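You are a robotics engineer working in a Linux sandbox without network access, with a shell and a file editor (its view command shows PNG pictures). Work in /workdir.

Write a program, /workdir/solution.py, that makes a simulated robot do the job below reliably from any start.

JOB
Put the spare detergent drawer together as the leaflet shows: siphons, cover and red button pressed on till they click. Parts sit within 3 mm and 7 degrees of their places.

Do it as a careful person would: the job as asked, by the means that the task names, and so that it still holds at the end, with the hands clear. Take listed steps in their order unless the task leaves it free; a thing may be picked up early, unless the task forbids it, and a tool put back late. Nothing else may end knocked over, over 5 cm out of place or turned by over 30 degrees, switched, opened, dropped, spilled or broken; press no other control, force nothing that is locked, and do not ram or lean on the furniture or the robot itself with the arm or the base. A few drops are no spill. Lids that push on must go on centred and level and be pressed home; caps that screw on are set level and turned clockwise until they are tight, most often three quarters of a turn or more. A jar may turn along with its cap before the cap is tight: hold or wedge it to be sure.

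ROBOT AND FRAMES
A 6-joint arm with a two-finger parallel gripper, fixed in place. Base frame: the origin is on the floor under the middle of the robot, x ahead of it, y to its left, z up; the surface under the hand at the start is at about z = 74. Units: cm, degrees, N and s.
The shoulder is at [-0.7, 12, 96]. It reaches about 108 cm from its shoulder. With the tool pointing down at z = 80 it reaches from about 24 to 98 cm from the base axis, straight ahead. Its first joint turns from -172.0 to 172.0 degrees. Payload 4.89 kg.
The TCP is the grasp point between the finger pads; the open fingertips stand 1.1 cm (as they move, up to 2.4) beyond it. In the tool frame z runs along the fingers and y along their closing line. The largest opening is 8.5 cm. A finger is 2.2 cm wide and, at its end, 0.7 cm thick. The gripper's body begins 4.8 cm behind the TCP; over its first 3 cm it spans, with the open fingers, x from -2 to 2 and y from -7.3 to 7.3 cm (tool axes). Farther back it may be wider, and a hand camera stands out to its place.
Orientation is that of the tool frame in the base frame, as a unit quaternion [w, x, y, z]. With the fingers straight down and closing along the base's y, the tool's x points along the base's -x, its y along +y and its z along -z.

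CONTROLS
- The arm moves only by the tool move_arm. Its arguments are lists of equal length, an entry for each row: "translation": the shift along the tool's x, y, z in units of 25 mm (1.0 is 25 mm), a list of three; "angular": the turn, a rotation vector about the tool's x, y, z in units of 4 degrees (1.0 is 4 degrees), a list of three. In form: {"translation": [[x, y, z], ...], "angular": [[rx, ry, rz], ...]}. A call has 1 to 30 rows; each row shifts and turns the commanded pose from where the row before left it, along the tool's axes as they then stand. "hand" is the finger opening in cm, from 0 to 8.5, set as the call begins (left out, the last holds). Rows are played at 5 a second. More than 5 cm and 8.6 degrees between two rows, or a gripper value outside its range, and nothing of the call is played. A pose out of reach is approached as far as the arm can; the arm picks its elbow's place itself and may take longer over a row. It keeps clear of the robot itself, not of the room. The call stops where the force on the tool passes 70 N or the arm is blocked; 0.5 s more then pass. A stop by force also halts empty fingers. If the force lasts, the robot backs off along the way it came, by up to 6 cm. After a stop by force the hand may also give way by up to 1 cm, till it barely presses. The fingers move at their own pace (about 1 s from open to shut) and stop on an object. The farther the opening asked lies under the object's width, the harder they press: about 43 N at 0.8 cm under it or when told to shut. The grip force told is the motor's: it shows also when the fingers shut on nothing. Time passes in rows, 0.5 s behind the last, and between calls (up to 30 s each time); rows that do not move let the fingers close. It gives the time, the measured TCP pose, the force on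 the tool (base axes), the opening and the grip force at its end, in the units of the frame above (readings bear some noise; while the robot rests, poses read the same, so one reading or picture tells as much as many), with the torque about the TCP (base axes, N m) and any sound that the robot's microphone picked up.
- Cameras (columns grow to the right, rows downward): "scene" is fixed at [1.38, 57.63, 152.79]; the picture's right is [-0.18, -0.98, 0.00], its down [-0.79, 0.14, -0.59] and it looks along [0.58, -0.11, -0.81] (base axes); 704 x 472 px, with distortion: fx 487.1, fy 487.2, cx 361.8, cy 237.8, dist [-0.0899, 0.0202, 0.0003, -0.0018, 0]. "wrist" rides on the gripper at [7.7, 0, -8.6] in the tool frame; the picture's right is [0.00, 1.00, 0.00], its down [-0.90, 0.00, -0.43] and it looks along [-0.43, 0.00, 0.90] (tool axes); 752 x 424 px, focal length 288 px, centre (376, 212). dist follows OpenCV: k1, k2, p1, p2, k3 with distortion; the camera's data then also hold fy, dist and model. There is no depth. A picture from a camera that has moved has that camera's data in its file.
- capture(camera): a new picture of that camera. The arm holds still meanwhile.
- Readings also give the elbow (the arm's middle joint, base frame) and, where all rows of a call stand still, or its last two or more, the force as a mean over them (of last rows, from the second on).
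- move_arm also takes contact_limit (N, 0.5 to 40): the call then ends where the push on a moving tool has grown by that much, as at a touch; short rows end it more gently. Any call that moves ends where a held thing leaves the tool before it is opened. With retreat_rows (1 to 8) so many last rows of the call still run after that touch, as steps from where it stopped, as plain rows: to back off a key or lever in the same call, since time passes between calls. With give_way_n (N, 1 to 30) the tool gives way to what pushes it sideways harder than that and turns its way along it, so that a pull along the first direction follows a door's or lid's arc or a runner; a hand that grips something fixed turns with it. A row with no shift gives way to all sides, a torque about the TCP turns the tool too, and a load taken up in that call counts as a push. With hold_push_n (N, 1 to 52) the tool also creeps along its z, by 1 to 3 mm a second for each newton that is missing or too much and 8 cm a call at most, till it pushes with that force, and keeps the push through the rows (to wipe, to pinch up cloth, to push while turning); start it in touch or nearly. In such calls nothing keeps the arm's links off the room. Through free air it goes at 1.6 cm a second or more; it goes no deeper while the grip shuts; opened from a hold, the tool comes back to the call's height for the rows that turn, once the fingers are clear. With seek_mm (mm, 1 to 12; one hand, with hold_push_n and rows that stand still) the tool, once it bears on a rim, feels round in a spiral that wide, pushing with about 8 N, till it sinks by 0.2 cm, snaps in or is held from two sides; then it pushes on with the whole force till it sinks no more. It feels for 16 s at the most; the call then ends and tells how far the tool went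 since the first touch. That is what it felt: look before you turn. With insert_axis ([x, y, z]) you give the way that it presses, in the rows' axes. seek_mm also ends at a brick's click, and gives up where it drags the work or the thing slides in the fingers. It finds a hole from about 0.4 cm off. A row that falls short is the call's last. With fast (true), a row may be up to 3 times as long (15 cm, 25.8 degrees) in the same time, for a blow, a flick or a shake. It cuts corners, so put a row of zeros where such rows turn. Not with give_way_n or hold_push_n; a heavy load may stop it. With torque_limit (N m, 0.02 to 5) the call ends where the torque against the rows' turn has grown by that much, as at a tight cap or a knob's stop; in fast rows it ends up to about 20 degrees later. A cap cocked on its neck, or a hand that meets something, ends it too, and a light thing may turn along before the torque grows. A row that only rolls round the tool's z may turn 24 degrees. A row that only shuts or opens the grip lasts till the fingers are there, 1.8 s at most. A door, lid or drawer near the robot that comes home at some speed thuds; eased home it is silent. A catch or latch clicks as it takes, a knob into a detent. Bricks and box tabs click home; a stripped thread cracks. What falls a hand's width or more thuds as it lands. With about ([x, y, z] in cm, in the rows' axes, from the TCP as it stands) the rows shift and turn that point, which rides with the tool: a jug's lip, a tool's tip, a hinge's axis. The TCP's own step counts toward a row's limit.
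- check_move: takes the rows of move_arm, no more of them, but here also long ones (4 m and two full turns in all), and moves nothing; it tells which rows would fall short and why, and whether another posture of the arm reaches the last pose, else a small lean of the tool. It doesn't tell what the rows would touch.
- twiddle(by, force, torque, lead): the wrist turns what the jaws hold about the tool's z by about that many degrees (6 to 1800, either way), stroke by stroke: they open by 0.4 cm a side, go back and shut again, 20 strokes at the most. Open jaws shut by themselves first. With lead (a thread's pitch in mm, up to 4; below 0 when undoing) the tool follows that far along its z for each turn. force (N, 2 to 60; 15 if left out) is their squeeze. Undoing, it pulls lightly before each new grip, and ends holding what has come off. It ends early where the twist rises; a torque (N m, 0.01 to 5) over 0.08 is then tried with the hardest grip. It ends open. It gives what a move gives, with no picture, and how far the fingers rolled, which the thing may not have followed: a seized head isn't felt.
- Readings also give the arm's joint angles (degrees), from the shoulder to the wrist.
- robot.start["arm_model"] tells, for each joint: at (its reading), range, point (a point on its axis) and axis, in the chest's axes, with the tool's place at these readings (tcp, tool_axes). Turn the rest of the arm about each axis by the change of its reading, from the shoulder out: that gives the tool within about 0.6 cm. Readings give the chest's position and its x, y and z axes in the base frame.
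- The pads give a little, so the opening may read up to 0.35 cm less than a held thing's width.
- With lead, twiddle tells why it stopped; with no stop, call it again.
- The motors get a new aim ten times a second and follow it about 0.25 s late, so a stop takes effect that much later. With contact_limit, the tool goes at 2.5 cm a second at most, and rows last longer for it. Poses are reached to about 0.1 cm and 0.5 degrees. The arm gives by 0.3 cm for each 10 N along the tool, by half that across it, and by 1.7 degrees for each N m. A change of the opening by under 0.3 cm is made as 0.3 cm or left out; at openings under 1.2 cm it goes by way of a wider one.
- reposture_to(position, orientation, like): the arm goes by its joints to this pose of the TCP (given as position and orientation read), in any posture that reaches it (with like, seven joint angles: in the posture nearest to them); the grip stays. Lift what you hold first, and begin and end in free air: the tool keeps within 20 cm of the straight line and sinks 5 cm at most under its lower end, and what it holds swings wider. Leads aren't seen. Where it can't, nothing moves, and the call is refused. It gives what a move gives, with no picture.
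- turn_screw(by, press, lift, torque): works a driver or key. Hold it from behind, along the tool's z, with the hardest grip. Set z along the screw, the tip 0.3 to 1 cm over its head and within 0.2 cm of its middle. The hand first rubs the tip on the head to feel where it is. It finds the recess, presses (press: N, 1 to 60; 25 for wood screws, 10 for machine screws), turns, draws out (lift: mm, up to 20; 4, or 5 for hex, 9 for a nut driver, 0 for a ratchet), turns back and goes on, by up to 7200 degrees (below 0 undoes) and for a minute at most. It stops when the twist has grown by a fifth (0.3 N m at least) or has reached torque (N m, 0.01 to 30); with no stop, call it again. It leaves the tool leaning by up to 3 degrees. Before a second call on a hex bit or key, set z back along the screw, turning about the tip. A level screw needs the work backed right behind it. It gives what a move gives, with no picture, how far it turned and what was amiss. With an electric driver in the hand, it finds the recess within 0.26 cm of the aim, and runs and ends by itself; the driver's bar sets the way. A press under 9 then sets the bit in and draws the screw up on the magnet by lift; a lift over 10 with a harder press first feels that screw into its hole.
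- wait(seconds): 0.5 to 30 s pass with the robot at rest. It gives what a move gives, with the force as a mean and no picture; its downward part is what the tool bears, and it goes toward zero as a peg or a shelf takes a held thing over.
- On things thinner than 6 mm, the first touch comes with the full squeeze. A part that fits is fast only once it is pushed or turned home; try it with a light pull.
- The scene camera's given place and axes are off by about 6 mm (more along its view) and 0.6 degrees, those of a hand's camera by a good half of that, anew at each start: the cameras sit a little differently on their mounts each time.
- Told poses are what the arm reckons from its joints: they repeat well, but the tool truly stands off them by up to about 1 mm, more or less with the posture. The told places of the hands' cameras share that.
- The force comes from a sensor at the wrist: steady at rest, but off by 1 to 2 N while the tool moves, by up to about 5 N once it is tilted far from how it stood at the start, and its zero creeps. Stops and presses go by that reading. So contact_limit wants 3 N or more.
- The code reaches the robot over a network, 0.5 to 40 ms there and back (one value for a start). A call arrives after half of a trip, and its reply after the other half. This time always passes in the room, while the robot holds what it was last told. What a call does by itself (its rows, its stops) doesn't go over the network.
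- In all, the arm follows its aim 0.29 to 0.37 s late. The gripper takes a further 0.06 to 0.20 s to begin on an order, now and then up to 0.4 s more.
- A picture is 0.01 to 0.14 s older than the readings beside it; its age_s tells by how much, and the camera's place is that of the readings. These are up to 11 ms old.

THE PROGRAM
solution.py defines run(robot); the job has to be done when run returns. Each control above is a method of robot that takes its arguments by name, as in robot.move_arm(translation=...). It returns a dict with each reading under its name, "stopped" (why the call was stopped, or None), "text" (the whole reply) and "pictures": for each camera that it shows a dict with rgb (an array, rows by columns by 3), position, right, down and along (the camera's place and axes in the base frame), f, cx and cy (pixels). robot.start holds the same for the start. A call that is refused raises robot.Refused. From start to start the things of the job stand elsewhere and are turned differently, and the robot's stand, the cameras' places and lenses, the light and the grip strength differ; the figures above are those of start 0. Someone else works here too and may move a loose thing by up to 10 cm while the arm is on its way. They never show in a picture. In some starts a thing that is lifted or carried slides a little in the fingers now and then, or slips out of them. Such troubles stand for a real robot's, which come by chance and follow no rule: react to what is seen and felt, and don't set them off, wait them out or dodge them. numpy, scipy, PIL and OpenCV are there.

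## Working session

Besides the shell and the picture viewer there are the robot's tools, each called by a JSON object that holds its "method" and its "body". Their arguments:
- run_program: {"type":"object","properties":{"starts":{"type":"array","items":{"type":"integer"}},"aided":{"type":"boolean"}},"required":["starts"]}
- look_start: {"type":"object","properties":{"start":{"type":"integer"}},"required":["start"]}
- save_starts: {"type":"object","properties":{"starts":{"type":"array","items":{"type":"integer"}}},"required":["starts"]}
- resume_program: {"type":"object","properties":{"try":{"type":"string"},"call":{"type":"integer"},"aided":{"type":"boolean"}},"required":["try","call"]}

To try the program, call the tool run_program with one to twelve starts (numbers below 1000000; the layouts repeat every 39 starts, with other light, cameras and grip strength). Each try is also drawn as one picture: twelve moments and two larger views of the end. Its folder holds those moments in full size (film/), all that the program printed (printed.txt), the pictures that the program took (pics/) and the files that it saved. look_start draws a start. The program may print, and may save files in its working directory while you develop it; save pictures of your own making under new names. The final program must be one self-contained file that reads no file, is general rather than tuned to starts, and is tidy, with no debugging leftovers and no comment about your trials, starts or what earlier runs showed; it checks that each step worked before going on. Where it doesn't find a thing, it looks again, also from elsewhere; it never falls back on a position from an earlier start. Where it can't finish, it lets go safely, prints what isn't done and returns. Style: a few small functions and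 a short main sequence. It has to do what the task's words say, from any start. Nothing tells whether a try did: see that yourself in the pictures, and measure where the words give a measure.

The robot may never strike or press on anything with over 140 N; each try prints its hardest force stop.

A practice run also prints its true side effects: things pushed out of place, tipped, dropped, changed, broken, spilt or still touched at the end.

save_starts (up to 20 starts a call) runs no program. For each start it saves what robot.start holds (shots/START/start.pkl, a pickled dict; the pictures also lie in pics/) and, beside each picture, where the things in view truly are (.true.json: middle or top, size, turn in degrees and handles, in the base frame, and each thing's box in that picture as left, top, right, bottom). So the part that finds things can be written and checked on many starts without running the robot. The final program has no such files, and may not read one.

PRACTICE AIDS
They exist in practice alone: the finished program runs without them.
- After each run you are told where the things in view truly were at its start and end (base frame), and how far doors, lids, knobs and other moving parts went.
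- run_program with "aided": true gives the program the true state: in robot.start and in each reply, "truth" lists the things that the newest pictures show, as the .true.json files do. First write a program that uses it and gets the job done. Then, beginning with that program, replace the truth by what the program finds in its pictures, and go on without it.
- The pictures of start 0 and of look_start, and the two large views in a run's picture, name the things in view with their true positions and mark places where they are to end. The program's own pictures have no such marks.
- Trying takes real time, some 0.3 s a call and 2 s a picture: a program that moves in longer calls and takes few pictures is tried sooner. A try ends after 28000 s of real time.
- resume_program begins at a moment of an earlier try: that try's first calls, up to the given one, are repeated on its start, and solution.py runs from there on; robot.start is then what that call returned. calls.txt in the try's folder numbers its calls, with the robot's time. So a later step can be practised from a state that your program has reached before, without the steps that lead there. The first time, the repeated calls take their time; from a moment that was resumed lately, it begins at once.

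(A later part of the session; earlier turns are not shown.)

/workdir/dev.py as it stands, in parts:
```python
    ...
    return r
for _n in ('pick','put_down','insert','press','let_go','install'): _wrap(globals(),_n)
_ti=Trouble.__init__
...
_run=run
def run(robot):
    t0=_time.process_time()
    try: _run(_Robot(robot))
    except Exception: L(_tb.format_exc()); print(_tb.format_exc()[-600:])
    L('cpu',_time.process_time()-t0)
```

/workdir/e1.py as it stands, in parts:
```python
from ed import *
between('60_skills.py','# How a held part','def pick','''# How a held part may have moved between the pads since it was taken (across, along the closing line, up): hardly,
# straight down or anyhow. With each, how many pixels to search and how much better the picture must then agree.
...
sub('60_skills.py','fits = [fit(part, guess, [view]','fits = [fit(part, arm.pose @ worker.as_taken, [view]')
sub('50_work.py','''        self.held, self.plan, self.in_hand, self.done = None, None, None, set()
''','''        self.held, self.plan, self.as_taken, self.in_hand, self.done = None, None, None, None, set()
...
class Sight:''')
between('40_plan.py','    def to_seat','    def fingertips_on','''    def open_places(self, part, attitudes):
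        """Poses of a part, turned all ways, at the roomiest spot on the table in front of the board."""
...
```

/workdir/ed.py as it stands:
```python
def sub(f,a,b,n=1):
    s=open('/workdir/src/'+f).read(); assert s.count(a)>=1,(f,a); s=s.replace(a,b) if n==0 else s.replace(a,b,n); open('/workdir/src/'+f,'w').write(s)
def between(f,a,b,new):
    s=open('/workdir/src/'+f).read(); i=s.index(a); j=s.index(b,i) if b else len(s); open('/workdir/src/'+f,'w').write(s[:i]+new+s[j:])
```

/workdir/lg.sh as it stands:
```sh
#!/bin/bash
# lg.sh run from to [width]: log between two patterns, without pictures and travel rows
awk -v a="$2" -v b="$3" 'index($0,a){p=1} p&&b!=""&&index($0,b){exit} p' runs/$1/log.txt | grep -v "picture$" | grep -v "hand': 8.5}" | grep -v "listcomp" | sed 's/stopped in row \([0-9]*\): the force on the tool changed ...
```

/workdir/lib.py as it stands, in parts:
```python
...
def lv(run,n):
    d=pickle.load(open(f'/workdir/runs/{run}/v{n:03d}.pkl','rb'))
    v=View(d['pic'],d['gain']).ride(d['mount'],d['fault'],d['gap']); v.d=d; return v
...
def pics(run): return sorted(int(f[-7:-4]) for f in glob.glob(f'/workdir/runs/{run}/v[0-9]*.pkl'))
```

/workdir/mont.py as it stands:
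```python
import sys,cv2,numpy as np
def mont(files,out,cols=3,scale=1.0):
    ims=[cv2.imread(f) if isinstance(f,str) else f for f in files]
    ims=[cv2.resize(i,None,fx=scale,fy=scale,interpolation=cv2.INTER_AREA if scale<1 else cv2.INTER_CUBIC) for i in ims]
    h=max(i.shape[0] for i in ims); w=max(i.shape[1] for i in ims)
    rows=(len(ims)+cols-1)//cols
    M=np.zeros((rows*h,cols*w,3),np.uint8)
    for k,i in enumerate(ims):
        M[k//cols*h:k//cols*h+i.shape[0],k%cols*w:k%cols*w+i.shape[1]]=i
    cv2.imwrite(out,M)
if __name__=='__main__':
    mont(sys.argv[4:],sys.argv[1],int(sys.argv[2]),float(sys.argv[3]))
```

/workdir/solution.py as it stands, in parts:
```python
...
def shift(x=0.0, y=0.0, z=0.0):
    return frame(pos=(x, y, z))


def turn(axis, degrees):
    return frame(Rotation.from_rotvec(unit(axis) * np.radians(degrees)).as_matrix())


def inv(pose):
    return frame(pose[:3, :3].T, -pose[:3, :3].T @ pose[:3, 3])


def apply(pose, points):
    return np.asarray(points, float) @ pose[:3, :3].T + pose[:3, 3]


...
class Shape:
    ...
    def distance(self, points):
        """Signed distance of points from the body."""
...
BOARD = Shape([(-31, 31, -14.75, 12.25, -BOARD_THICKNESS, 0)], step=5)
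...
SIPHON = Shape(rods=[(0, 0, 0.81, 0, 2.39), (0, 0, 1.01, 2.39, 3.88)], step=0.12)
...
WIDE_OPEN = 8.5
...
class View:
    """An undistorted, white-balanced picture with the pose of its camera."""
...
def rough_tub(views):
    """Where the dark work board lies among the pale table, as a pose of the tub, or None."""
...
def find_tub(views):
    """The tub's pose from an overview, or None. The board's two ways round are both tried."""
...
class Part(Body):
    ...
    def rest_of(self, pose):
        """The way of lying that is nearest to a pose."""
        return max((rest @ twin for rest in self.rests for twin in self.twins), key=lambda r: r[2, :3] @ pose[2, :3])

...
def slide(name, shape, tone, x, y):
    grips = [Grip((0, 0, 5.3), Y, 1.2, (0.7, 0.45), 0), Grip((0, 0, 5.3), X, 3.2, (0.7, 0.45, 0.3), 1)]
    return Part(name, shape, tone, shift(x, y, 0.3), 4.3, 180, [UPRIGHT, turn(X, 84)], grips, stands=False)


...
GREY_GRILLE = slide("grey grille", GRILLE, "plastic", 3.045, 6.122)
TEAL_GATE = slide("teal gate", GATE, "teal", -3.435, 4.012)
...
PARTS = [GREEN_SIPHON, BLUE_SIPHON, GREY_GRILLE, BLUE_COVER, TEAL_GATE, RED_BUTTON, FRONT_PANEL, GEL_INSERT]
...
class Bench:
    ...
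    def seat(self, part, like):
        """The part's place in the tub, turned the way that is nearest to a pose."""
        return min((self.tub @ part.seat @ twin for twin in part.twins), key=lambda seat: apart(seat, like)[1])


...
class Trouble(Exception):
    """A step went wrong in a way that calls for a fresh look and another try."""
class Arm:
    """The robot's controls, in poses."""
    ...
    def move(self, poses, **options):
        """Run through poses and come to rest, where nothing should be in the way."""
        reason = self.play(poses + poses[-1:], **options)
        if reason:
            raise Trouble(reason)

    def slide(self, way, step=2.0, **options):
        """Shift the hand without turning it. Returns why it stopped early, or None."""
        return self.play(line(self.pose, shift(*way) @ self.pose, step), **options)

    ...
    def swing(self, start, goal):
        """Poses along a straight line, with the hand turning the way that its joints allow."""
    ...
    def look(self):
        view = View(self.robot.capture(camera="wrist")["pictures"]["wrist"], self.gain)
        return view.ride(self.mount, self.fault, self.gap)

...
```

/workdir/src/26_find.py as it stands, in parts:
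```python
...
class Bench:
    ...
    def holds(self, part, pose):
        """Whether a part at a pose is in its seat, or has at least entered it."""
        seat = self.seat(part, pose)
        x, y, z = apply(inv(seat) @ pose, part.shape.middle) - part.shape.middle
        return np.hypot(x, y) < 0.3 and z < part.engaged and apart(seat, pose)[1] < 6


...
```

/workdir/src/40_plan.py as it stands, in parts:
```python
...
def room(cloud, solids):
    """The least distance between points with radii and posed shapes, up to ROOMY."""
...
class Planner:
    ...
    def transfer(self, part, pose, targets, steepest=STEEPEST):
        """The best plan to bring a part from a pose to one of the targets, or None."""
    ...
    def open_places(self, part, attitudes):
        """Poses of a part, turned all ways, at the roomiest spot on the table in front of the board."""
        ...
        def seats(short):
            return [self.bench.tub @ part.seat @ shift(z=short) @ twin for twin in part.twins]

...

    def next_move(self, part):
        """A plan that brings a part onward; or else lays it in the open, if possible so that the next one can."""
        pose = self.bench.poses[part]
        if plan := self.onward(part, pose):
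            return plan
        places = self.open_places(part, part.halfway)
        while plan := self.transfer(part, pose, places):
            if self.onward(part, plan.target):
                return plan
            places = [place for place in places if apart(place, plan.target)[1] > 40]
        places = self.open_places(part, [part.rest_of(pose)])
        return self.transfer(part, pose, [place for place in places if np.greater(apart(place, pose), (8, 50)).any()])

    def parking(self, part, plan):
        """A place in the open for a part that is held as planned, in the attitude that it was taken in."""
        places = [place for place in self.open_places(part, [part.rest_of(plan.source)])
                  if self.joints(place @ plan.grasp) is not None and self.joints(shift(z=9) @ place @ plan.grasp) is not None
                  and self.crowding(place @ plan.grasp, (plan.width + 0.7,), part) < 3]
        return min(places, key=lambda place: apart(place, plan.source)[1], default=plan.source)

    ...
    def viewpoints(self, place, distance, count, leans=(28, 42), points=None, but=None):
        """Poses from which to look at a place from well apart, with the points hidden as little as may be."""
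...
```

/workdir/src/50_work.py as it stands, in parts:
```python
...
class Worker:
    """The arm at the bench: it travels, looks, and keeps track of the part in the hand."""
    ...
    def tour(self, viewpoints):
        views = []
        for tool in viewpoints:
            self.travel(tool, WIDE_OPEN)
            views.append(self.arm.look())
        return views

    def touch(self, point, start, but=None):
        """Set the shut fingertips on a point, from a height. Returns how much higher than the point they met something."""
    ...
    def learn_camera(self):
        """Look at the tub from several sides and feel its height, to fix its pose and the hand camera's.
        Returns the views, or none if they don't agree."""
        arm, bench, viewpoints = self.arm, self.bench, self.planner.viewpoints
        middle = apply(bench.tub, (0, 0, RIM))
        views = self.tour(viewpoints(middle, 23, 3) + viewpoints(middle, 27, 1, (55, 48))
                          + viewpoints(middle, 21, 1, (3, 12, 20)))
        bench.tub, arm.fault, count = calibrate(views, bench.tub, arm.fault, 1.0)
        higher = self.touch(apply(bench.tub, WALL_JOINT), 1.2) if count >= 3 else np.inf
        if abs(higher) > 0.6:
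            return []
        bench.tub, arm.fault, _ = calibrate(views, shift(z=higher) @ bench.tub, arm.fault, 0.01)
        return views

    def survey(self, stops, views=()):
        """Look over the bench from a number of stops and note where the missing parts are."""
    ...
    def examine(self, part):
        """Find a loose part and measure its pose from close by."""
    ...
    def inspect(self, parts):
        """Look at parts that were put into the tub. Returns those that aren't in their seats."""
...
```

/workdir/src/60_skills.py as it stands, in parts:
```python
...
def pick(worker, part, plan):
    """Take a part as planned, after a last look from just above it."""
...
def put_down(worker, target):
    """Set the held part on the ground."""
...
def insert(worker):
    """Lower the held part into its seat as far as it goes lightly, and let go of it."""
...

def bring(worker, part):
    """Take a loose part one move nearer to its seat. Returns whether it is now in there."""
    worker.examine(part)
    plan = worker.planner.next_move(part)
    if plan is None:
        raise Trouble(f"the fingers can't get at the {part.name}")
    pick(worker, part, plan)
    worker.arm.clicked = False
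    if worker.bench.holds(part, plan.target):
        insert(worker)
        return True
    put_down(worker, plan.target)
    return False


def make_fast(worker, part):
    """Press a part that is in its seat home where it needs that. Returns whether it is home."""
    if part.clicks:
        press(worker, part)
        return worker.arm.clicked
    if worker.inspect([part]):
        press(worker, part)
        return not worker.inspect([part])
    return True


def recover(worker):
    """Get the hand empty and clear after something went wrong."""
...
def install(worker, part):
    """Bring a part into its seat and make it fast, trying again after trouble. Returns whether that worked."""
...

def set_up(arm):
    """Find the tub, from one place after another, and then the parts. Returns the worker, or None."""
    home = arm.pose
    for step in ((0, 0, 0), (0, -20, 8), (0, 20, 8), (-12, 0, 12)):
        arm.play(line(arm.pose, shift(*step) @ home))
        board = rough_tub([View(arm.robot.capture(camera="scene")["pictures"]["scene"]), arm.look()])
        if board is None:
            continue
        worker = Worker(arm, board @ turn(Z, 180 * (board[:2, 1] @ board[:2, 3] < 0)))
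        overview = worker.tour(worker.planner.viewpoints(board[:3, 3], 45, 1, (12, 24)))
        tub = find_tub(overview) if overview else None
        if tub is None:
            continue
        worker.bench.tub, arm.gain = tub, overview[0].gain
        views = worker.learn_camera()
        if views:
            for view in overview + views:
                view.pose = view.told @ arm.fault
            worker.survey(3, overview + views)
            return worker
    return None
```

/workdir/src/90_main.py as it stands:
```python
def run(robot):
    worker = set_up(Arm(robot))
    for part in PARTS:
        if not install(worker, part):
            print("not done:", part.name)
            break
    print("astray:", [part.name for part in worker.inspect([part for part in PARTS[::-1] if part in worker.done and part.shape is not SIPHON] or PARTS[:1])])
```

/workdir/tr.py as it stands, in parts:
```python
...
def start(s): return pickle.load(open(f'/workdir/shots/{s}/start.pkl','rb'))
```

```bash
cd /workdir; cat > e2.py <<'E'
from ed import *
sub('40_plan.py','''    def next_move(self, part):
        """A plan that brings a part onward; or else lays it in the open, if possible so that the next one can."""
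        pose = self.bench.poses[part]
''','''    def next_move(self, part, pose):
        """A plan that brings a part onward; or else lays it in the open, if possible so that the next one can."""
''')
sub('40_plan.py','''    def parking(''','''    def way_out(self, part, pose):
        """A free, level way along which to drag a hemmed-in part to where the fingers get at it, or None."""
        skin, solids = apply(pose, part.shape.skin[::3]) + 0.2 * Z, self.bench.solids(part) + [(BOARD, self.bench.tub)]
        places = self.open_places(part, [part.rest_of(pose)])
        for length, heading in itertools.product((1, 2.5, 5, 8), range(0, 360, 45)):
            way = length * (self.bench.tub @ turn(Z, heading))[:3, 0]
            swept = np.vstack([skin + s * way for s in np.linspace(0.2, 1, 5)])
            if room(np.c_[swept, np.zeros(len(swept))], solids) > -0.05 and self.transfer(part, shift(*way) @ pose, places):
                return 1.25 * way
        return None

    def parking(''')
between('60_skills.py','def bring','def make_fast','''def drag_clear(worker, part):
    """Set the shut fingertips on a part that can't be gripped where it is, and drag it into the open."""
    arm, pose = worker.arm, worker.bench.poses[part]
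    way = worker.planner.way_out(part, pose)
    if way is None:
        raise Trouble(f"the fingers can't get at the {part.name}")
    plumb = apply(pose, part.shape.middle) + np.outer(np.arange(part.radius, -part.radius, -0.05), Z)
    worker.touch(plumb[np.argmax(part.shape.distance(apply(inv(pose), plumb)) < 0.05)], 1.5, part)
    arm.slide(way, 0.3, hold_push_n=5)
    arm.slide(3 * Z, 1.0)
    worker.bench.poses[part] = shift(*way) @ pose


def bring(worker, part):
    """Take a part one move nearer to its seat. Returns whether it is now in there."""
    worker.examine(part)
    bench, pose = worker.bench, worker.bench.poses[part]
    worker.arm.clicked = False
    if bench.holds(part, pose):
        return True
    plan = worker.planner.next_move(part, pose)
    if plan is None:
        drag_clear(worker, part)
        return False
    pick(worker, part, plan)
    if bench.holds(part, plan.target):
        insert(worker)
        return True
    put_down(worker, plan.target)
    return False


''')
between('60_skills.py','def set_up',None,'''def get_bearings(arm):
    """Find the tub from where the arm stands, and then the parts. Returns the worker."""
    board = rough_tub([View(arm.robot.capture(camera="scene")["pictures"]["scene"]), arm.look()])
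    if board is None:
        raise Trouble("the work board is not to be seen")
    worker = Worker(arm, board @ turn(Z, 180 * (board[:2, 1] @ board[:2, 3] < 0)))
    overview = worker.tour(worker.planner.viewpoints(board[:3, 3], 45, 1, (12, 24)))
    tub = find_tub(overview) if overview else None
    if tub is None:
        raise Trouble("the tub is not to be seen")
    worker.bench.tub, arm.gain = tub, overview[0].gain
    views = overview + worker.learn_camera()
    for view in views:
        view.pose = view.told @ arm.fault
    worker.survey(3, views)
    return worker


def set_up(arm):
    """Get the bearings, from one place after another. Returns the worker, or None."""
    home = arm.pose
    for step in ((0, 0, 0), (0, -20, 8), (0, 20, 8), (-12, 0, 12)):
        try:
            arm.slide(max(0, home[2, 3] - arm.pose[2, 3]) * Z)
            arm.move(arm.swing(arm.pose, shift(*step) @ home))
            return get_bearings(arm)
        except Trouble as trouble:
            print(f"{trouble}; looking again from elsewhere")
    return None


def check(worker):
    """Look over all the parts that show, and put right those that have left their seats."""
    showing = [part for part in PARTS[::-1] if part in worker.done and part.shape is not SIPHON]
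    for part in worker.inspect(showing)[::-1] if showing else ():
        worker.done.remove(part)
        install(worker, part)


def withdraw(worker):
    """Leave the hand empty, open and well over the work."""
    recover(worker)
    worker.arm.slide(8 * Z, hand=WIDE_OPEN)
''')
sub('50_work.py','''        Returns the views, or none if they don't agree."""''','''        Returns the views."""''')
sub('50_work.py','''            return []
''','''            raise Trouble("the pictures of the tub don't agree")
''')
open('src/90_main.py','w').write('''def run(robot):
    worker = set_up(Arm(robot))
    if worker is None:
        print("Not done: the tub was not found, so no part has been put in.")
        return
    for part in PARTS:
        if not install(worker, part):
            break
    for step in (check, withdraw):
        try:
            recover(worker)
            step(worker)
        except Trouble as trouble:
            print(f"At the end: {trouble}.")
    missing = [part.name for part in PARTS if part not in worker.done]
    print(f"Not done: {', '.join(missing)}." if missing else "The drawer is put together.")
''')
sub('60_skills.py','''    """Leave the hand empty, open and well over the work."""
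    recover(worker)
''','''    """Leave the empty hand open and well over the work."""
''')
sub('60_skills.py','''    for part in worker.inspect(showing)[::-1] if showing else ():''','''    for part in reversed(worker.inspect(showing) if showing else []):''')
E
python e2.py
cat > inject.py <<'E'
# ---- fault injection (development only)
_F={'rng':None,'left':None}
class _Faulty:
    def __init__(s,r):
        s.r=r; s.start=r.start; s.Refused=r.Refused; _F['rng']=np.random.default_rng(int(np.asarray(r.start['pictures']['wrist']['rgb']).sum())); _F['seen']=None; _F['count']={}
    def __getattr__(s,name):
        f=getattr(s.r,name)
        if name!='move_arm': return f
        def call(**k):
            w=_S['w']
            if not (w and w.held): _F['seen']=None; return f(**k)
            if _F['seen'] is not w.plan:
                _F['seen']=w.plan; c=_F['count'][w.held]=_F['count'].get(w.held,0)+1; _F['left']=DROP(w.held,c,_F['rng'])
            n=len(k['translation'])
            if _F['left'] is None or 'hand' in k: return f(**k)
            if _F['left']>=n: _F['left']-=n; return f(**k)
            m=max(1,_F['left']); _F['left']=None
            f(**{**k,'translation':k['translation'][:m],'angular':k['angular'][:m]})
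            z=dict(translation=[[0,0,0]],angular=[[0,0,0]])
            f(hand=min(8.5,w.plan.width+0.6),**z); r=dict(f(hand=w.plan.width-1.0,**z)); r['stopped']='INJECTED: the held thing left the tool'
            return r
        return call
_run2=run
def run(robot): _run2(_Faulty(robot))
E
cat > build.py <<'E'
import glob,sys
def source(last='99'):
    return '\n\n'.join(open(f).read() for f in sorted(glob.glob('/workdir/src/*.py')) if f.split('/')[-1][:2]<=last)
if __name__=='__main__':
    s=source()
    for extra in sys.argv[1:]: s+='\n\n'+open(extra).read()
    open('/workdir/solution.py','w').write(s)
E
cat > x3.py <<'E'
def DROP(part,count,rng): return int(rng.integers(8,14)) if count==1 else None
def _run(robot):
    worker=set_up(Arm(robot))
    for part in (GREY_GRILLE,TEAL_GATE): print(part.name,install(worker,part))
    withdraw(worker)
E
cat > sm.py <<'E'
# sm.py run... : one line per part of what happened
import sys,re,glob
for pat in sys.argv[1:]:
  for d in sorted(glob.glob(f'/workdir/runs/{pat}*')):
    try: lines=open(d+'/log.txt').read().split('\n')
    except FileNotFoundError: continue
    out=[]; cur='setup:'; last=0
    for l in lines:
        m=re.match(r'\s+#(\d+)',l)
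        if m: last=int(m[1])
        if l.startswith('INSTALL'): out.append(cur); cur=l.split()[1 if 'cover' not in l else 2][:5]+f'@{last}:'
        elif l.startswith('PICK'): cur+='K'
        elif l.startswith('PUT_DOWN'): cur+='d'
        elif l.startswith('INSERT'): cur+='I'
        elif l.startswith('PRESS'): cur+='p'
        elif l.startswith('DRAG'): cur+='G'
        elif 'seek_mm' in l: cur+='s'
        elif 'heard' in l and 'snap' in l: cur+='*'
        elif l.startswith('TROUBLE'): cur+=f'[{last} '+re.sub(r'stopped in row \d+: |the |;.*','',l[8:])[:28]+']'
        elif l.startswith('  astray') and "'" in l: cur+=f'({last} {l[9:]})'
        elif l.startswith('Traceback'): cur+='CRASH'
    print(d.split('/')[-1],' '.join(out+[cur]),'end',last)
E
sed -i "s/'pick','put_down'/'drag_clear','pick','put_down'/" dev.py; python build.py dev.py inject.py x3.py; python -c "import ast;ast.parse(open('solution.py').read())"
```

```text
(no output)
```

{"method": "run_program", "body": {"starts": [6,10,12], "aided": true}}

```text
start 6: the program ran to its end; ended at 442 s after 179 calls; force stops 0; side effects: none; picture: runs/015_start6/film.png
truly, at the start (base frame, cm): teal liquid gate middle [53.1, 75.0, 78.0], turned -45.0 degrees; grey powder grille middle [78.5, 30.5, 78.0], turned -45.0 degrees; yellow gel insert middle [60.6, 71.3, 78.0], turned 5.0 degrees; drawer front panel middle [50.8, 54.2, 78.4], turned -138.0 degrees; blue siphon middle [50.8, 61.9, 76.0], turned 146.0 degrees; green siphon middle [67.0, 25.1, 74.9], turned 77.0 degrees; pale blue siphon cover middle [80.2, 44.2, 76.3], turned -45.0 degrees; red release button middle [87.3, 41.8, 76.3], turned 51.0 degrees
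truly, at the end (base frame, cm): teal liquid gate middle [53.6, 62.7, 76.4], turned -153.0 degrees; grey powder grille middle [72.7, 55.7, 78.4], turned -45.0 degrees; yellow gel insert middle [60.6, 71.3, 78.0], turned 4.0 degrees; drawer front panel middle [50.8, 54.1, 78.4], turned -138.0 degrees; blue siphon middle [50.7, 61.6, 76.1], turned -125.0 degrees; green siphon middle [67.0, 25.1, 74.9], turned 77.0 degrees; pale blue siphon cover middle [80.2, 44.2, 76.3], turned -45.0 degrees; red release button middle [87.3, 41.8, 76.3], turned 51.0 degrees; detergent drawer tub middle [67.1, 54.4, 77.4], turned -45.0 degrees; drawer work board middle [65.4, 52.7, 75.1], turned -45.0 degrees; drawer leaflet middle [83.9, 73.4, 87.3], turned -46.0 degrees
grey grille: INJECTED: the held thing left the tool; trying again
grey grille True
teal gate: INJECTED: the held thing left the tool; trying again
teal gate: the fingers can't get at the teal gate; trying again
teal gate: the fingers can't get at the teal gate; trying again
teal gate: the fingers can't get at the teal gate; trying again
teal gate: the fingers can't get at the teal gate; trying again
teal gate: the fingers can't get at the teal gate; trying again
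teal gate: the fingers can't get at the teal gate; trying again
teal gate: the fingers can't get at the teal gate; trying again
teal gate: the fingers can't get at the teal gate; trying again
teal gate: the fingers can't get at the teal gate; trying again
teal gate: the fingers can't get at the teal gate; trying again
teal gate: the fingers can't get at the teal gate; trying again
teal gate False

start 10: the program ran to its end; ended at 585 s after 238 calls; force stops 0; side effects: none; picture: runs/015_start10/film.png
truly, at the start (base frame, cm): teal liquid gate middle [42.5, 71.5, 78.0], turned -45.0 degrees; grey powder grille middle [67.9, 27.0, 78.0], turned -45.0 degrees; yellow gel insert middle [48.8, 65.8, 78.0], turned -45.0 degrees; drawer front panel middle [51.3, 35.4, 78.4], turned 141.0 degrees; blue siphon middle [36.9, 61.5, 76.0], turned -42.0 degrees; green siphon middle [63.2, 26.2, 76.0], turned 164.0 degrees; pale blue siphon cover middle [71.3, 39.9, 76.3], turned 128.0 degrees; red release button middle [79.7, 38.8, 76.3], turned -31.0 degrees; detergent drawer tub middle [56.5, 50.9, 77.4], turned -45.0 degrees; drawer work board middle [54.8, 49.2, 75.1], turned -45.0 degrees
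truly, at the end (base frame, cm): teal liquid gate middle [48.0, 58.1, 76.0], turned 3.0 degrees; grey powder grille middle [62.1, 52.2, 78.4], turned -45.0 degrees; yellow gel insert middle [48.5, 66.1, 78.0], turned -49.0 degrees; drawer front panel middle [51.3, 35.4, 78.4], turned 141.0 degrees; blue siphon middle [36.8, 61.3, 76.0], turned -118.0 degrees; green siphon middle [63.1, 25.9, 76.0], turned -121.0 degrees; pale blue siphon cover middle [71.3, 39.9, 76.3], turned 128.0 degrees; red release button middle [79.7, 38.8, 76.3], turned -31.0 degrees; detergent drawer tub middle [56.5, 50.9, 77.4], turned -45.0 degrees; drawer work board middle [54.8, 49.2, 75.1], turned -45.0 degrees; drawer leaflet middle [77.4, 65.8, 87.3], turned -45.0 degrees
grey grille: INJECTED: the held thing left the tool; trying again
grey grille True
teal gate: INJECTED: the held thing left the tool; trying again
teal gate False

start 12: the program ran to its end; ended at 892 s after 369 calls; force stops 0; side effects: none; picture: runs/015_start12/film.png
truly, at the start (base frame, cm): teal liquid gate middle [46.0, 68.0, 78.0], turned -45.0 degrees; grey powder grille middle [71.5, 23.4, 78.0], turned -45.0 degrees; yellow gel insert middle [48.8, 57.7, 78.0], turned -138.0 degrees; drawer front panel middle [38.5, 54.1, 78.4], turned -45.0 degrees; blue siphon middle [50.6, 68.5, 76.0], turned 79.0 degrees; green siphon middle [44.9, 45.9, 76.0], turned 130.0 degrees; pale blue siphon cover middle [73.2, 37.2, 76.3], turned -45.0 degrees; red release button middle [84.9, 37.3, 76.3], turned -176.0 degrees; detergent drawer tub middle [60.0, 47.4, 77.4], turned -45.0 degrees; drawer work board middle [58.3, 45.6, 75.1], turned -45.0 degrees
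truly, at the end (base frame, cm): teal liquid gate middle [48.7, 64.7, 78.3], turned 133.0 degrees; yellow gel insert middle [48.8, 57.7, 78.0], turned -138.0 degrees; drawer front panel middle [38.5, 54.1, 78.4], turned -45.0 degrees; blue siphon middle [50.4, 68.6, 76.0], turned 154.0 degrees; green siphon middle [44.7, 45.7, 76.0], turned -154.0 degrees; pale blue siphon cover middle [73.2, 37.1, 76.3], turned -45.0 degrees; red release button middle [84.9, 37.3, 76.3], turned -176.0 degrees; detergent drawer tub middle [60.1, 47.4, 77.4], turned -45.0 degrees; drawer work board middle [58.3, 45.6, 75.1], turned -45.0 degrees; drawer leaflet middle [83.8, 59.9, 87.3], turned -45.0 degrees
grey grille: INJECTED: the held thing left the tool; trying again
grey grille: stopped in row 6: the held thing left the tool; the commanded pose is now the measured one; trying again
grey grille True
teal gate: INJECTED: the held thing left the tool; trying again
teal gate: the teal gate is not to be seen; trying again
teal gate: the teal gate is not to be seen; trying again
teal gate: the teal gate is not to be seen; trying again
teal gate: the teal gate is not to be seen; trying again
teal gate: the teal gate is not to be seen; trying again
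teal gate: the teal gate is not to be seen; trying again
teal gate: the teal gate is not to be seen; trying again
teal gate: the teal gate is not to be seen; trying again
teal gate: the teal gate is not to be seen; trying again
teal gate: the teal gate is not to be seen; trying again
teal gate: the teal gate is not to be seen; trying again
teal gate False
```

```bash
cd /workdir; python sm.py 015; ./lg.sh 015_start6 "PICK teal" "" 140 | grep -v "4r {}" | head -24; echo; ./lg.sh 015_start10 "PICK teal" "" 140 | grep -v "4r {}" | head -24; echo;  ./lg.sh 015_start12 "PICK teal" "" 140 | grep -v "4r {}" | head -24
```

```text
015_start10 setup: grey@28:KI[45 INJECTED: held thing left to]KdKI teal@95:KI[106 INJECTED: held thing left to]GGGGGGGGGGG end 234
015_start12 setup: grey@28:KI[39 INJECTED: held thing left to]KdK[77 held thing left tool]KIs teal@110:KI[121 INJECTED: held thing left to][144 teal gate is not to be seen][166 teal gate is not to be seen][188 teal gate is not to be seen][210 teal gate is not to be seen][232 teal gate is not to be seen][254 teal gate is not to be seen][276 teal gate is not to be seen][298 teal gate is not to be seen][320 teal gate is not to be seen][342 teal gate is not to be seen][364 teal gate is not to be seen] end 365
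015_start6 setup: grey@28:KI[39 INJECTED: held thing left to]KdKI teal@93:KI[104 INJECTED: held thing left to]G[115 fingers can't get at teal ga]G[120 fingers can't get at teal ga]G[126 fingers can't get at teal ga]G[132 fingers can't get at teal ga]G[138 fingers can't get at teal ga]G[144 fingers can't get at teal ga]G[150 fingers can't get at teal ga]G[156 fingers can't get at teal ga]G[162 fingers can't get at teal ga]G[168 fingers can't get at teal ga]G[174 fingers can't get at teal ga] end 175
PICK teal gate
   #98 t230 27r h2.6 -> [-24.48   6.11  10.99] tilt 1.5 F[ 0. -0.  0.] gap 2.56/0  
  fit[pick] teal gate share 0.70 moved [ 0.01 -0.    0.01] [-0.   0.   0.5] vs truth [-0.04  0.08 -0.01] tilt 2
   #101 t234 8r cl7 -> [-24.48   6.11   6.98] tilt 1.5 F[1. 0. 0.] gap 2.56/0  
   #102 t235 1r h0.19 -> [-24.48   6.11   6.99] tilt 1.5 F[ 0. -0.  0.] gap 1.22/38  
   #103 t237 7r {} -> [-24.47   6.06  14.85] tilt 1.5 F[ 0. -0.  0.] gap 1.22/37  
INSERT
   #104 t242 9r {} -> [-11.33   4.74  14.89] tilt 0.5 F[0. 0. 0.] gap 0.16/0 INJECTED: the held thing left the tool 
TROUBLE INJECTED: the held thing left the tool
   #105 t243 3r {} -> [-11.33   4.74  14.89] tilt 0.5 F[1. 0. 0.] gap 0.16/0  
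  locate blue siphon 0.28 [-16.77  -5.19   1.43] tilt 69.8 yaw 104 vs truth [-0.09  0.12  0.41] tilt 90
  locate teal gate 0.84 [-15.41  -2.45   1.3 ] tilt 91.7 yaw -107 vs truth [-0.09 -0.   -0.03] tilt 92
  locate front panel 0.26 [-12.83  -5.12   8.23] tilt 90.2 yaw -123 vs truth [2.65 4.88 4.91] tilt 0
  locate front panel 0.19 [-13.38  -9.75   7.37] tilt 74.0 yaw 9 vs truth [-1.01  2.    4.05] tilt 0
  locate teal gate 0.78 [-15.41  -2.42   1.36] tilt 92.0 yaw -107 vs truth [-0.07  0.01  0.04] tilt 92
  plan teal gate None
  plan teal gate None
  plan teal gate None
  plan teal gate None
DRAG_CLEAR teal gate
  plan teal gate None
  plan teal gate None
  plan teal gate None
  plan teal gate None

PICK teal gate
   #100 t228 7r h2.6 -> [-24.42   6.09  11.05] tilt 1.6 F[1. 1. 0.] gap 2.60/0  
  fit[pick] teal gate share 0.82 moved [-0.01  0.05  0.01] [ 0.2 -0.  -0. ] vs truth [ 0.09 -0.    0.05] tilt 2
   #103 t232 8r cl7 -> [-24.51   6.02   6.97] tilt 2.0 F[0. 0. 0.] gap 2.60/0  
   #104 t234 1r h0.19 -> [-24.52   6.01   6.97] tilt 2.0 F[0. 0. 0.] gap 1.21/36  
   #105 t236 7r {} -> [-24.5    6.07  14.86] tilt 2.0 F[ 0.  1. -0.] gap 1.21/37  
INSERT
   #106 t240 9r {} -> [-11.31   4.8   14.87] tilt 0.8 F[0. 1. 0.] gap 0.15/0 INJECTED: the held thing left the tool 
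TROUBLE INJECTED: the held thing left the tool
   #107 t241 3r {} -> [-11.31   4.8   14.87] tilt 0.8 F[0. 1. 0.] gap 0.15/0  
  locate teal gate 0.91 [-10.8    0.15   0.96] tilt 82.4 yaw 49 vs truth [ 0.13 -0.07 -0.06] tilt 81
  locate teal gate 0.85 [-10.8    0.2    1.04] tilt 81.2 yaw 49 vs truth [ 0.16 -0.04  0.02] tilt 81
  plan teal gate None
  plan teal gate None
  plan teal gate None
  plan teal gate None
DRAG_CLEAR teal gate
  plan teal gate None
  plan teal gate w3.2 open 3.9 lean 25->21 tip [ 0.   -0.15  5.91] side [-0.  0.  1.] to [-26.07 -22.92  -0.97]
   #118 t276 8r h0.0 -> [-10.79   0.06   9.  ] tilt 0.3 F[0. 0. 0.] gap 0.00/33  
   #119 t278 4r cl8 -> [-10.76   0.26   5.15] tilt 0.3 F[0. 1. 0.] gap 0.00/33  
   #120 t280 12r cl4 -> [-10.83   0.26   3.76] tilt 0.3 F[-0.  1.  0.] gap 0.00/33 touch r9
   #121 t282 3r {'hold_push_n': 5} -> [-10.83   0.28   3.67] tilt 0.2 F[-1. -0.  6.] gap 0.00/33  
  touch 0.06

PICK teal gate
   #115 t268 23r h2.6 -> [-24.47   5.87  10.98] tilt 1.6 F[-1.  0.  1.] gap 2.59/0  
  fit[pick] teal gate share 0.79 moved [-0.03  0.    0.01] [ 0.1 -0.  -0.4] vs truth [ 0.05 -0.01  0.05] tilt 2
   #118 t272 8r cl7 -> [-24.45   5.91   6.94] tilt 2.0 F[-2.  1.  1.] gap 2.59/0  
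   #119 t273 1r h0.19 -> [-24.45   5.9    6.94] tilt 2.0 F[-1.  1.  1.] gap 1.19/36  
   #120 t275 7r {} -> [-24.44   5.91  14.88] tilt 2.0 F[-1.  1. -1.] gap 1.19/36  
INSERT
   #121 t279 9r {} -> [-13.89   4.98  14.86] tilt 1.1 F[-1.  1.  1.] gap 0.16/0 INJECTED: the held thing left the tool 
TROUBLE INJECTED: the held thing left the tool
   #122 t280 3r {} -> [-13.89   4.98  14.86] tilt 1.1 F[-1.  1.  1.] gap 0.16/0  
  locate teal gate 0.42 [-19.9    5.18   2.73] tilt 7.7 yaw -175 vs truth [ 0.12 -0.41 -0.45] tilt 133
  locate teal gate 0.44 [-20.14   5.28   2.89] tilt 3.7 yaw -175 vs truth [ 0.01 -0.17 -0.29] tilt 133
  locate front panel 0.35 [-19.36  -9.75   3.34] tilt 170.1 yaw -2 vs truth [ 0.11 -0.72  0.06] tilt 0
  locate teal gate 0.39 [-19.97   5.23   3.1 ] tilt 8.9 yaw -178 vs truth [ 0.09 -0.32 -0.09] tilt 133
  locate teal gate 0.39 [-20.17   5.35   2.92] tilt 3.8 yaw -179 vs truth [ 0.04 -0.09 -0.26] tilt 133
  locate teal gate 0.41 [-20.17   5.41   2.92] tilt 1.0 yaw 176 vs truth [ 0.09 -0.05 -0.26] tilt 133
  locate teal gate 0.37 [-20.25   5.41   2.84] tilt 6.4 yaw 175 vs truth [ 0.03  0.   -0.34] tilt 133
  locate teal gate 0.43 [-20.36   5.45   3.1 ] tilt 1.3 yaw 176 vs truth [-0.02  0.11 -0.09] tilt 133
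  locate teal gate 0.42 [-20.34   5.47   3.08] tilt 1.6 yaw 176 vs truth [ 0.    0.11 -0.1 ] tilt 133
  locate teal gate 0.32 [-20.25   5.43   2.82] tilt 13.6 yaw 175 vs truth [ 0.04  0.01 -0.36] tilt 133
  locate teal gate 0.43 [-20.34   5.47   3.07] tilt 1.4 yaw 176 vs truth [ 0.01  0.11 -0.11] tilt 133
TROUBLE the teal gate is not to be seen
  locate teal gate 0.38 [-20.28   5.2    2.9 ] tilt 1.6 yaw 176 vs truth [-0.14 -0.12 -0.28] tilt 133
  locate teal gate 0.35 [-20.14   5.43   2.75] tilt 13.0 yaw 170 vs truth [ 0.12 -0.05 -0.44] tilt 133
```

```bash
cd /workdir; ./lg.sh 015_start10 "DRAG_CLEAR" "" 150 | grep -v "4r {}\|None" | sed -n 7,22p; cat > t21.py <<'E'
from lib import *
ims=[]
for a in sys.argv[1:]:
    run,n=a.split(':'); ns=[k for k in pics(run) if k>=int(n)]
    for k in ns[:2]: ims.append(np.clip(lv(run,k).rgb[:340,130:620,::-1]*300,0,255).astype(np.uint8))
mont(ims,'tmp/a.png',4 if len(ims)!=6 else 3,1)
E
python t21.py 015_start6:105 015_start10:107 015_start12:122
```

```text
  touch 0.06
   #122 t283 5r {'hold_push_n': 5} -> [-11.66   1.1    3.48] tilt 0.1 F[ 0. -1.  3.] gap 0.00/31  
  locate teal gate 0.88 [-10.84   0.2    0.94] tilt 81.7 yaw 50 vs truth [ 0.13 -0.01 -0.08] tilt 81
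DRAG_CLEAR teal gate
  plan teal gate w3.2 open 4.6 lean 24->21 tip [ 0.   -0.21  6.24] side [-0.  0.  1.] to [-26.07 -22.92  -0.97]
   #129 t300 5r h0.0 -> [-10.83   0.16   9.01] tilt 0.3 F[0. 0. 0.] gap 0.00/32  
   #130 t303 4r cl8 -> [-10.83   0.21   5.03] tilt 0.3 F[0. 1. 0.] gap 0.00/31  
   #131 t305 12r cl4 -> [-10.81   0.21   3.62] tilt 0.2 F[-0.  1.  1.] gap 0.00/32 touch r10
   #132 t307 3r {'hold_push_n': 5} -> [-10.8    0.21   3.58] tilt 0.2 F[-1.  0.  5.] gap 0.00/31  
  touch 0.07
   #133 t309 11r {'hold_push_n': 5} -> [-13.01  -1.94   3.15] tilt 0.3 F[0. 1. 0.] gap 0.00/32  
   #134 t311 3r {} -> [-12.99  -1.95   6.16] tilt 0.3 F[-0.  1. -0.] gap 0.00/31  
  locate teal gate 0.85 [-11.04   0.2    0.98] tilt 81.7 yaw 49 vs truth [0.19 0.03 0.06] tilt 81
DRAG_CLEAR teal gate
  plan teal gate w3.2 open 3.9 lean 24->21 tip [0.   0.08 6.16] side [-0. -0.  1.] to [-26.07 -22.92  -0.97]
   #140 t328 5r h0.0 -> [-11.06   0.23   9.05] tilt 0.2 F[-0.  1.  0.] gap 0.00/30  
```

View /workdir/tmp/a.png

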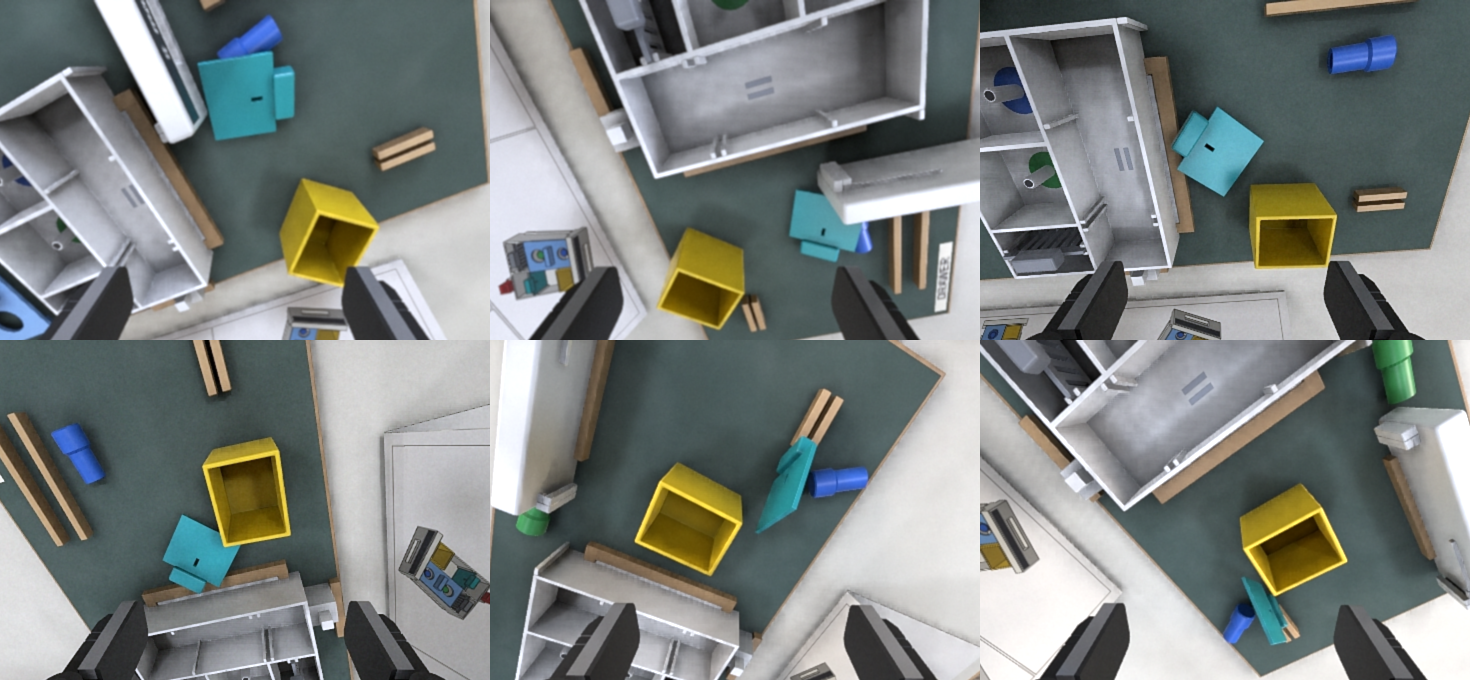

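```bash
cd /workdir; python build.py dev.py
```

```text
(no output)
```

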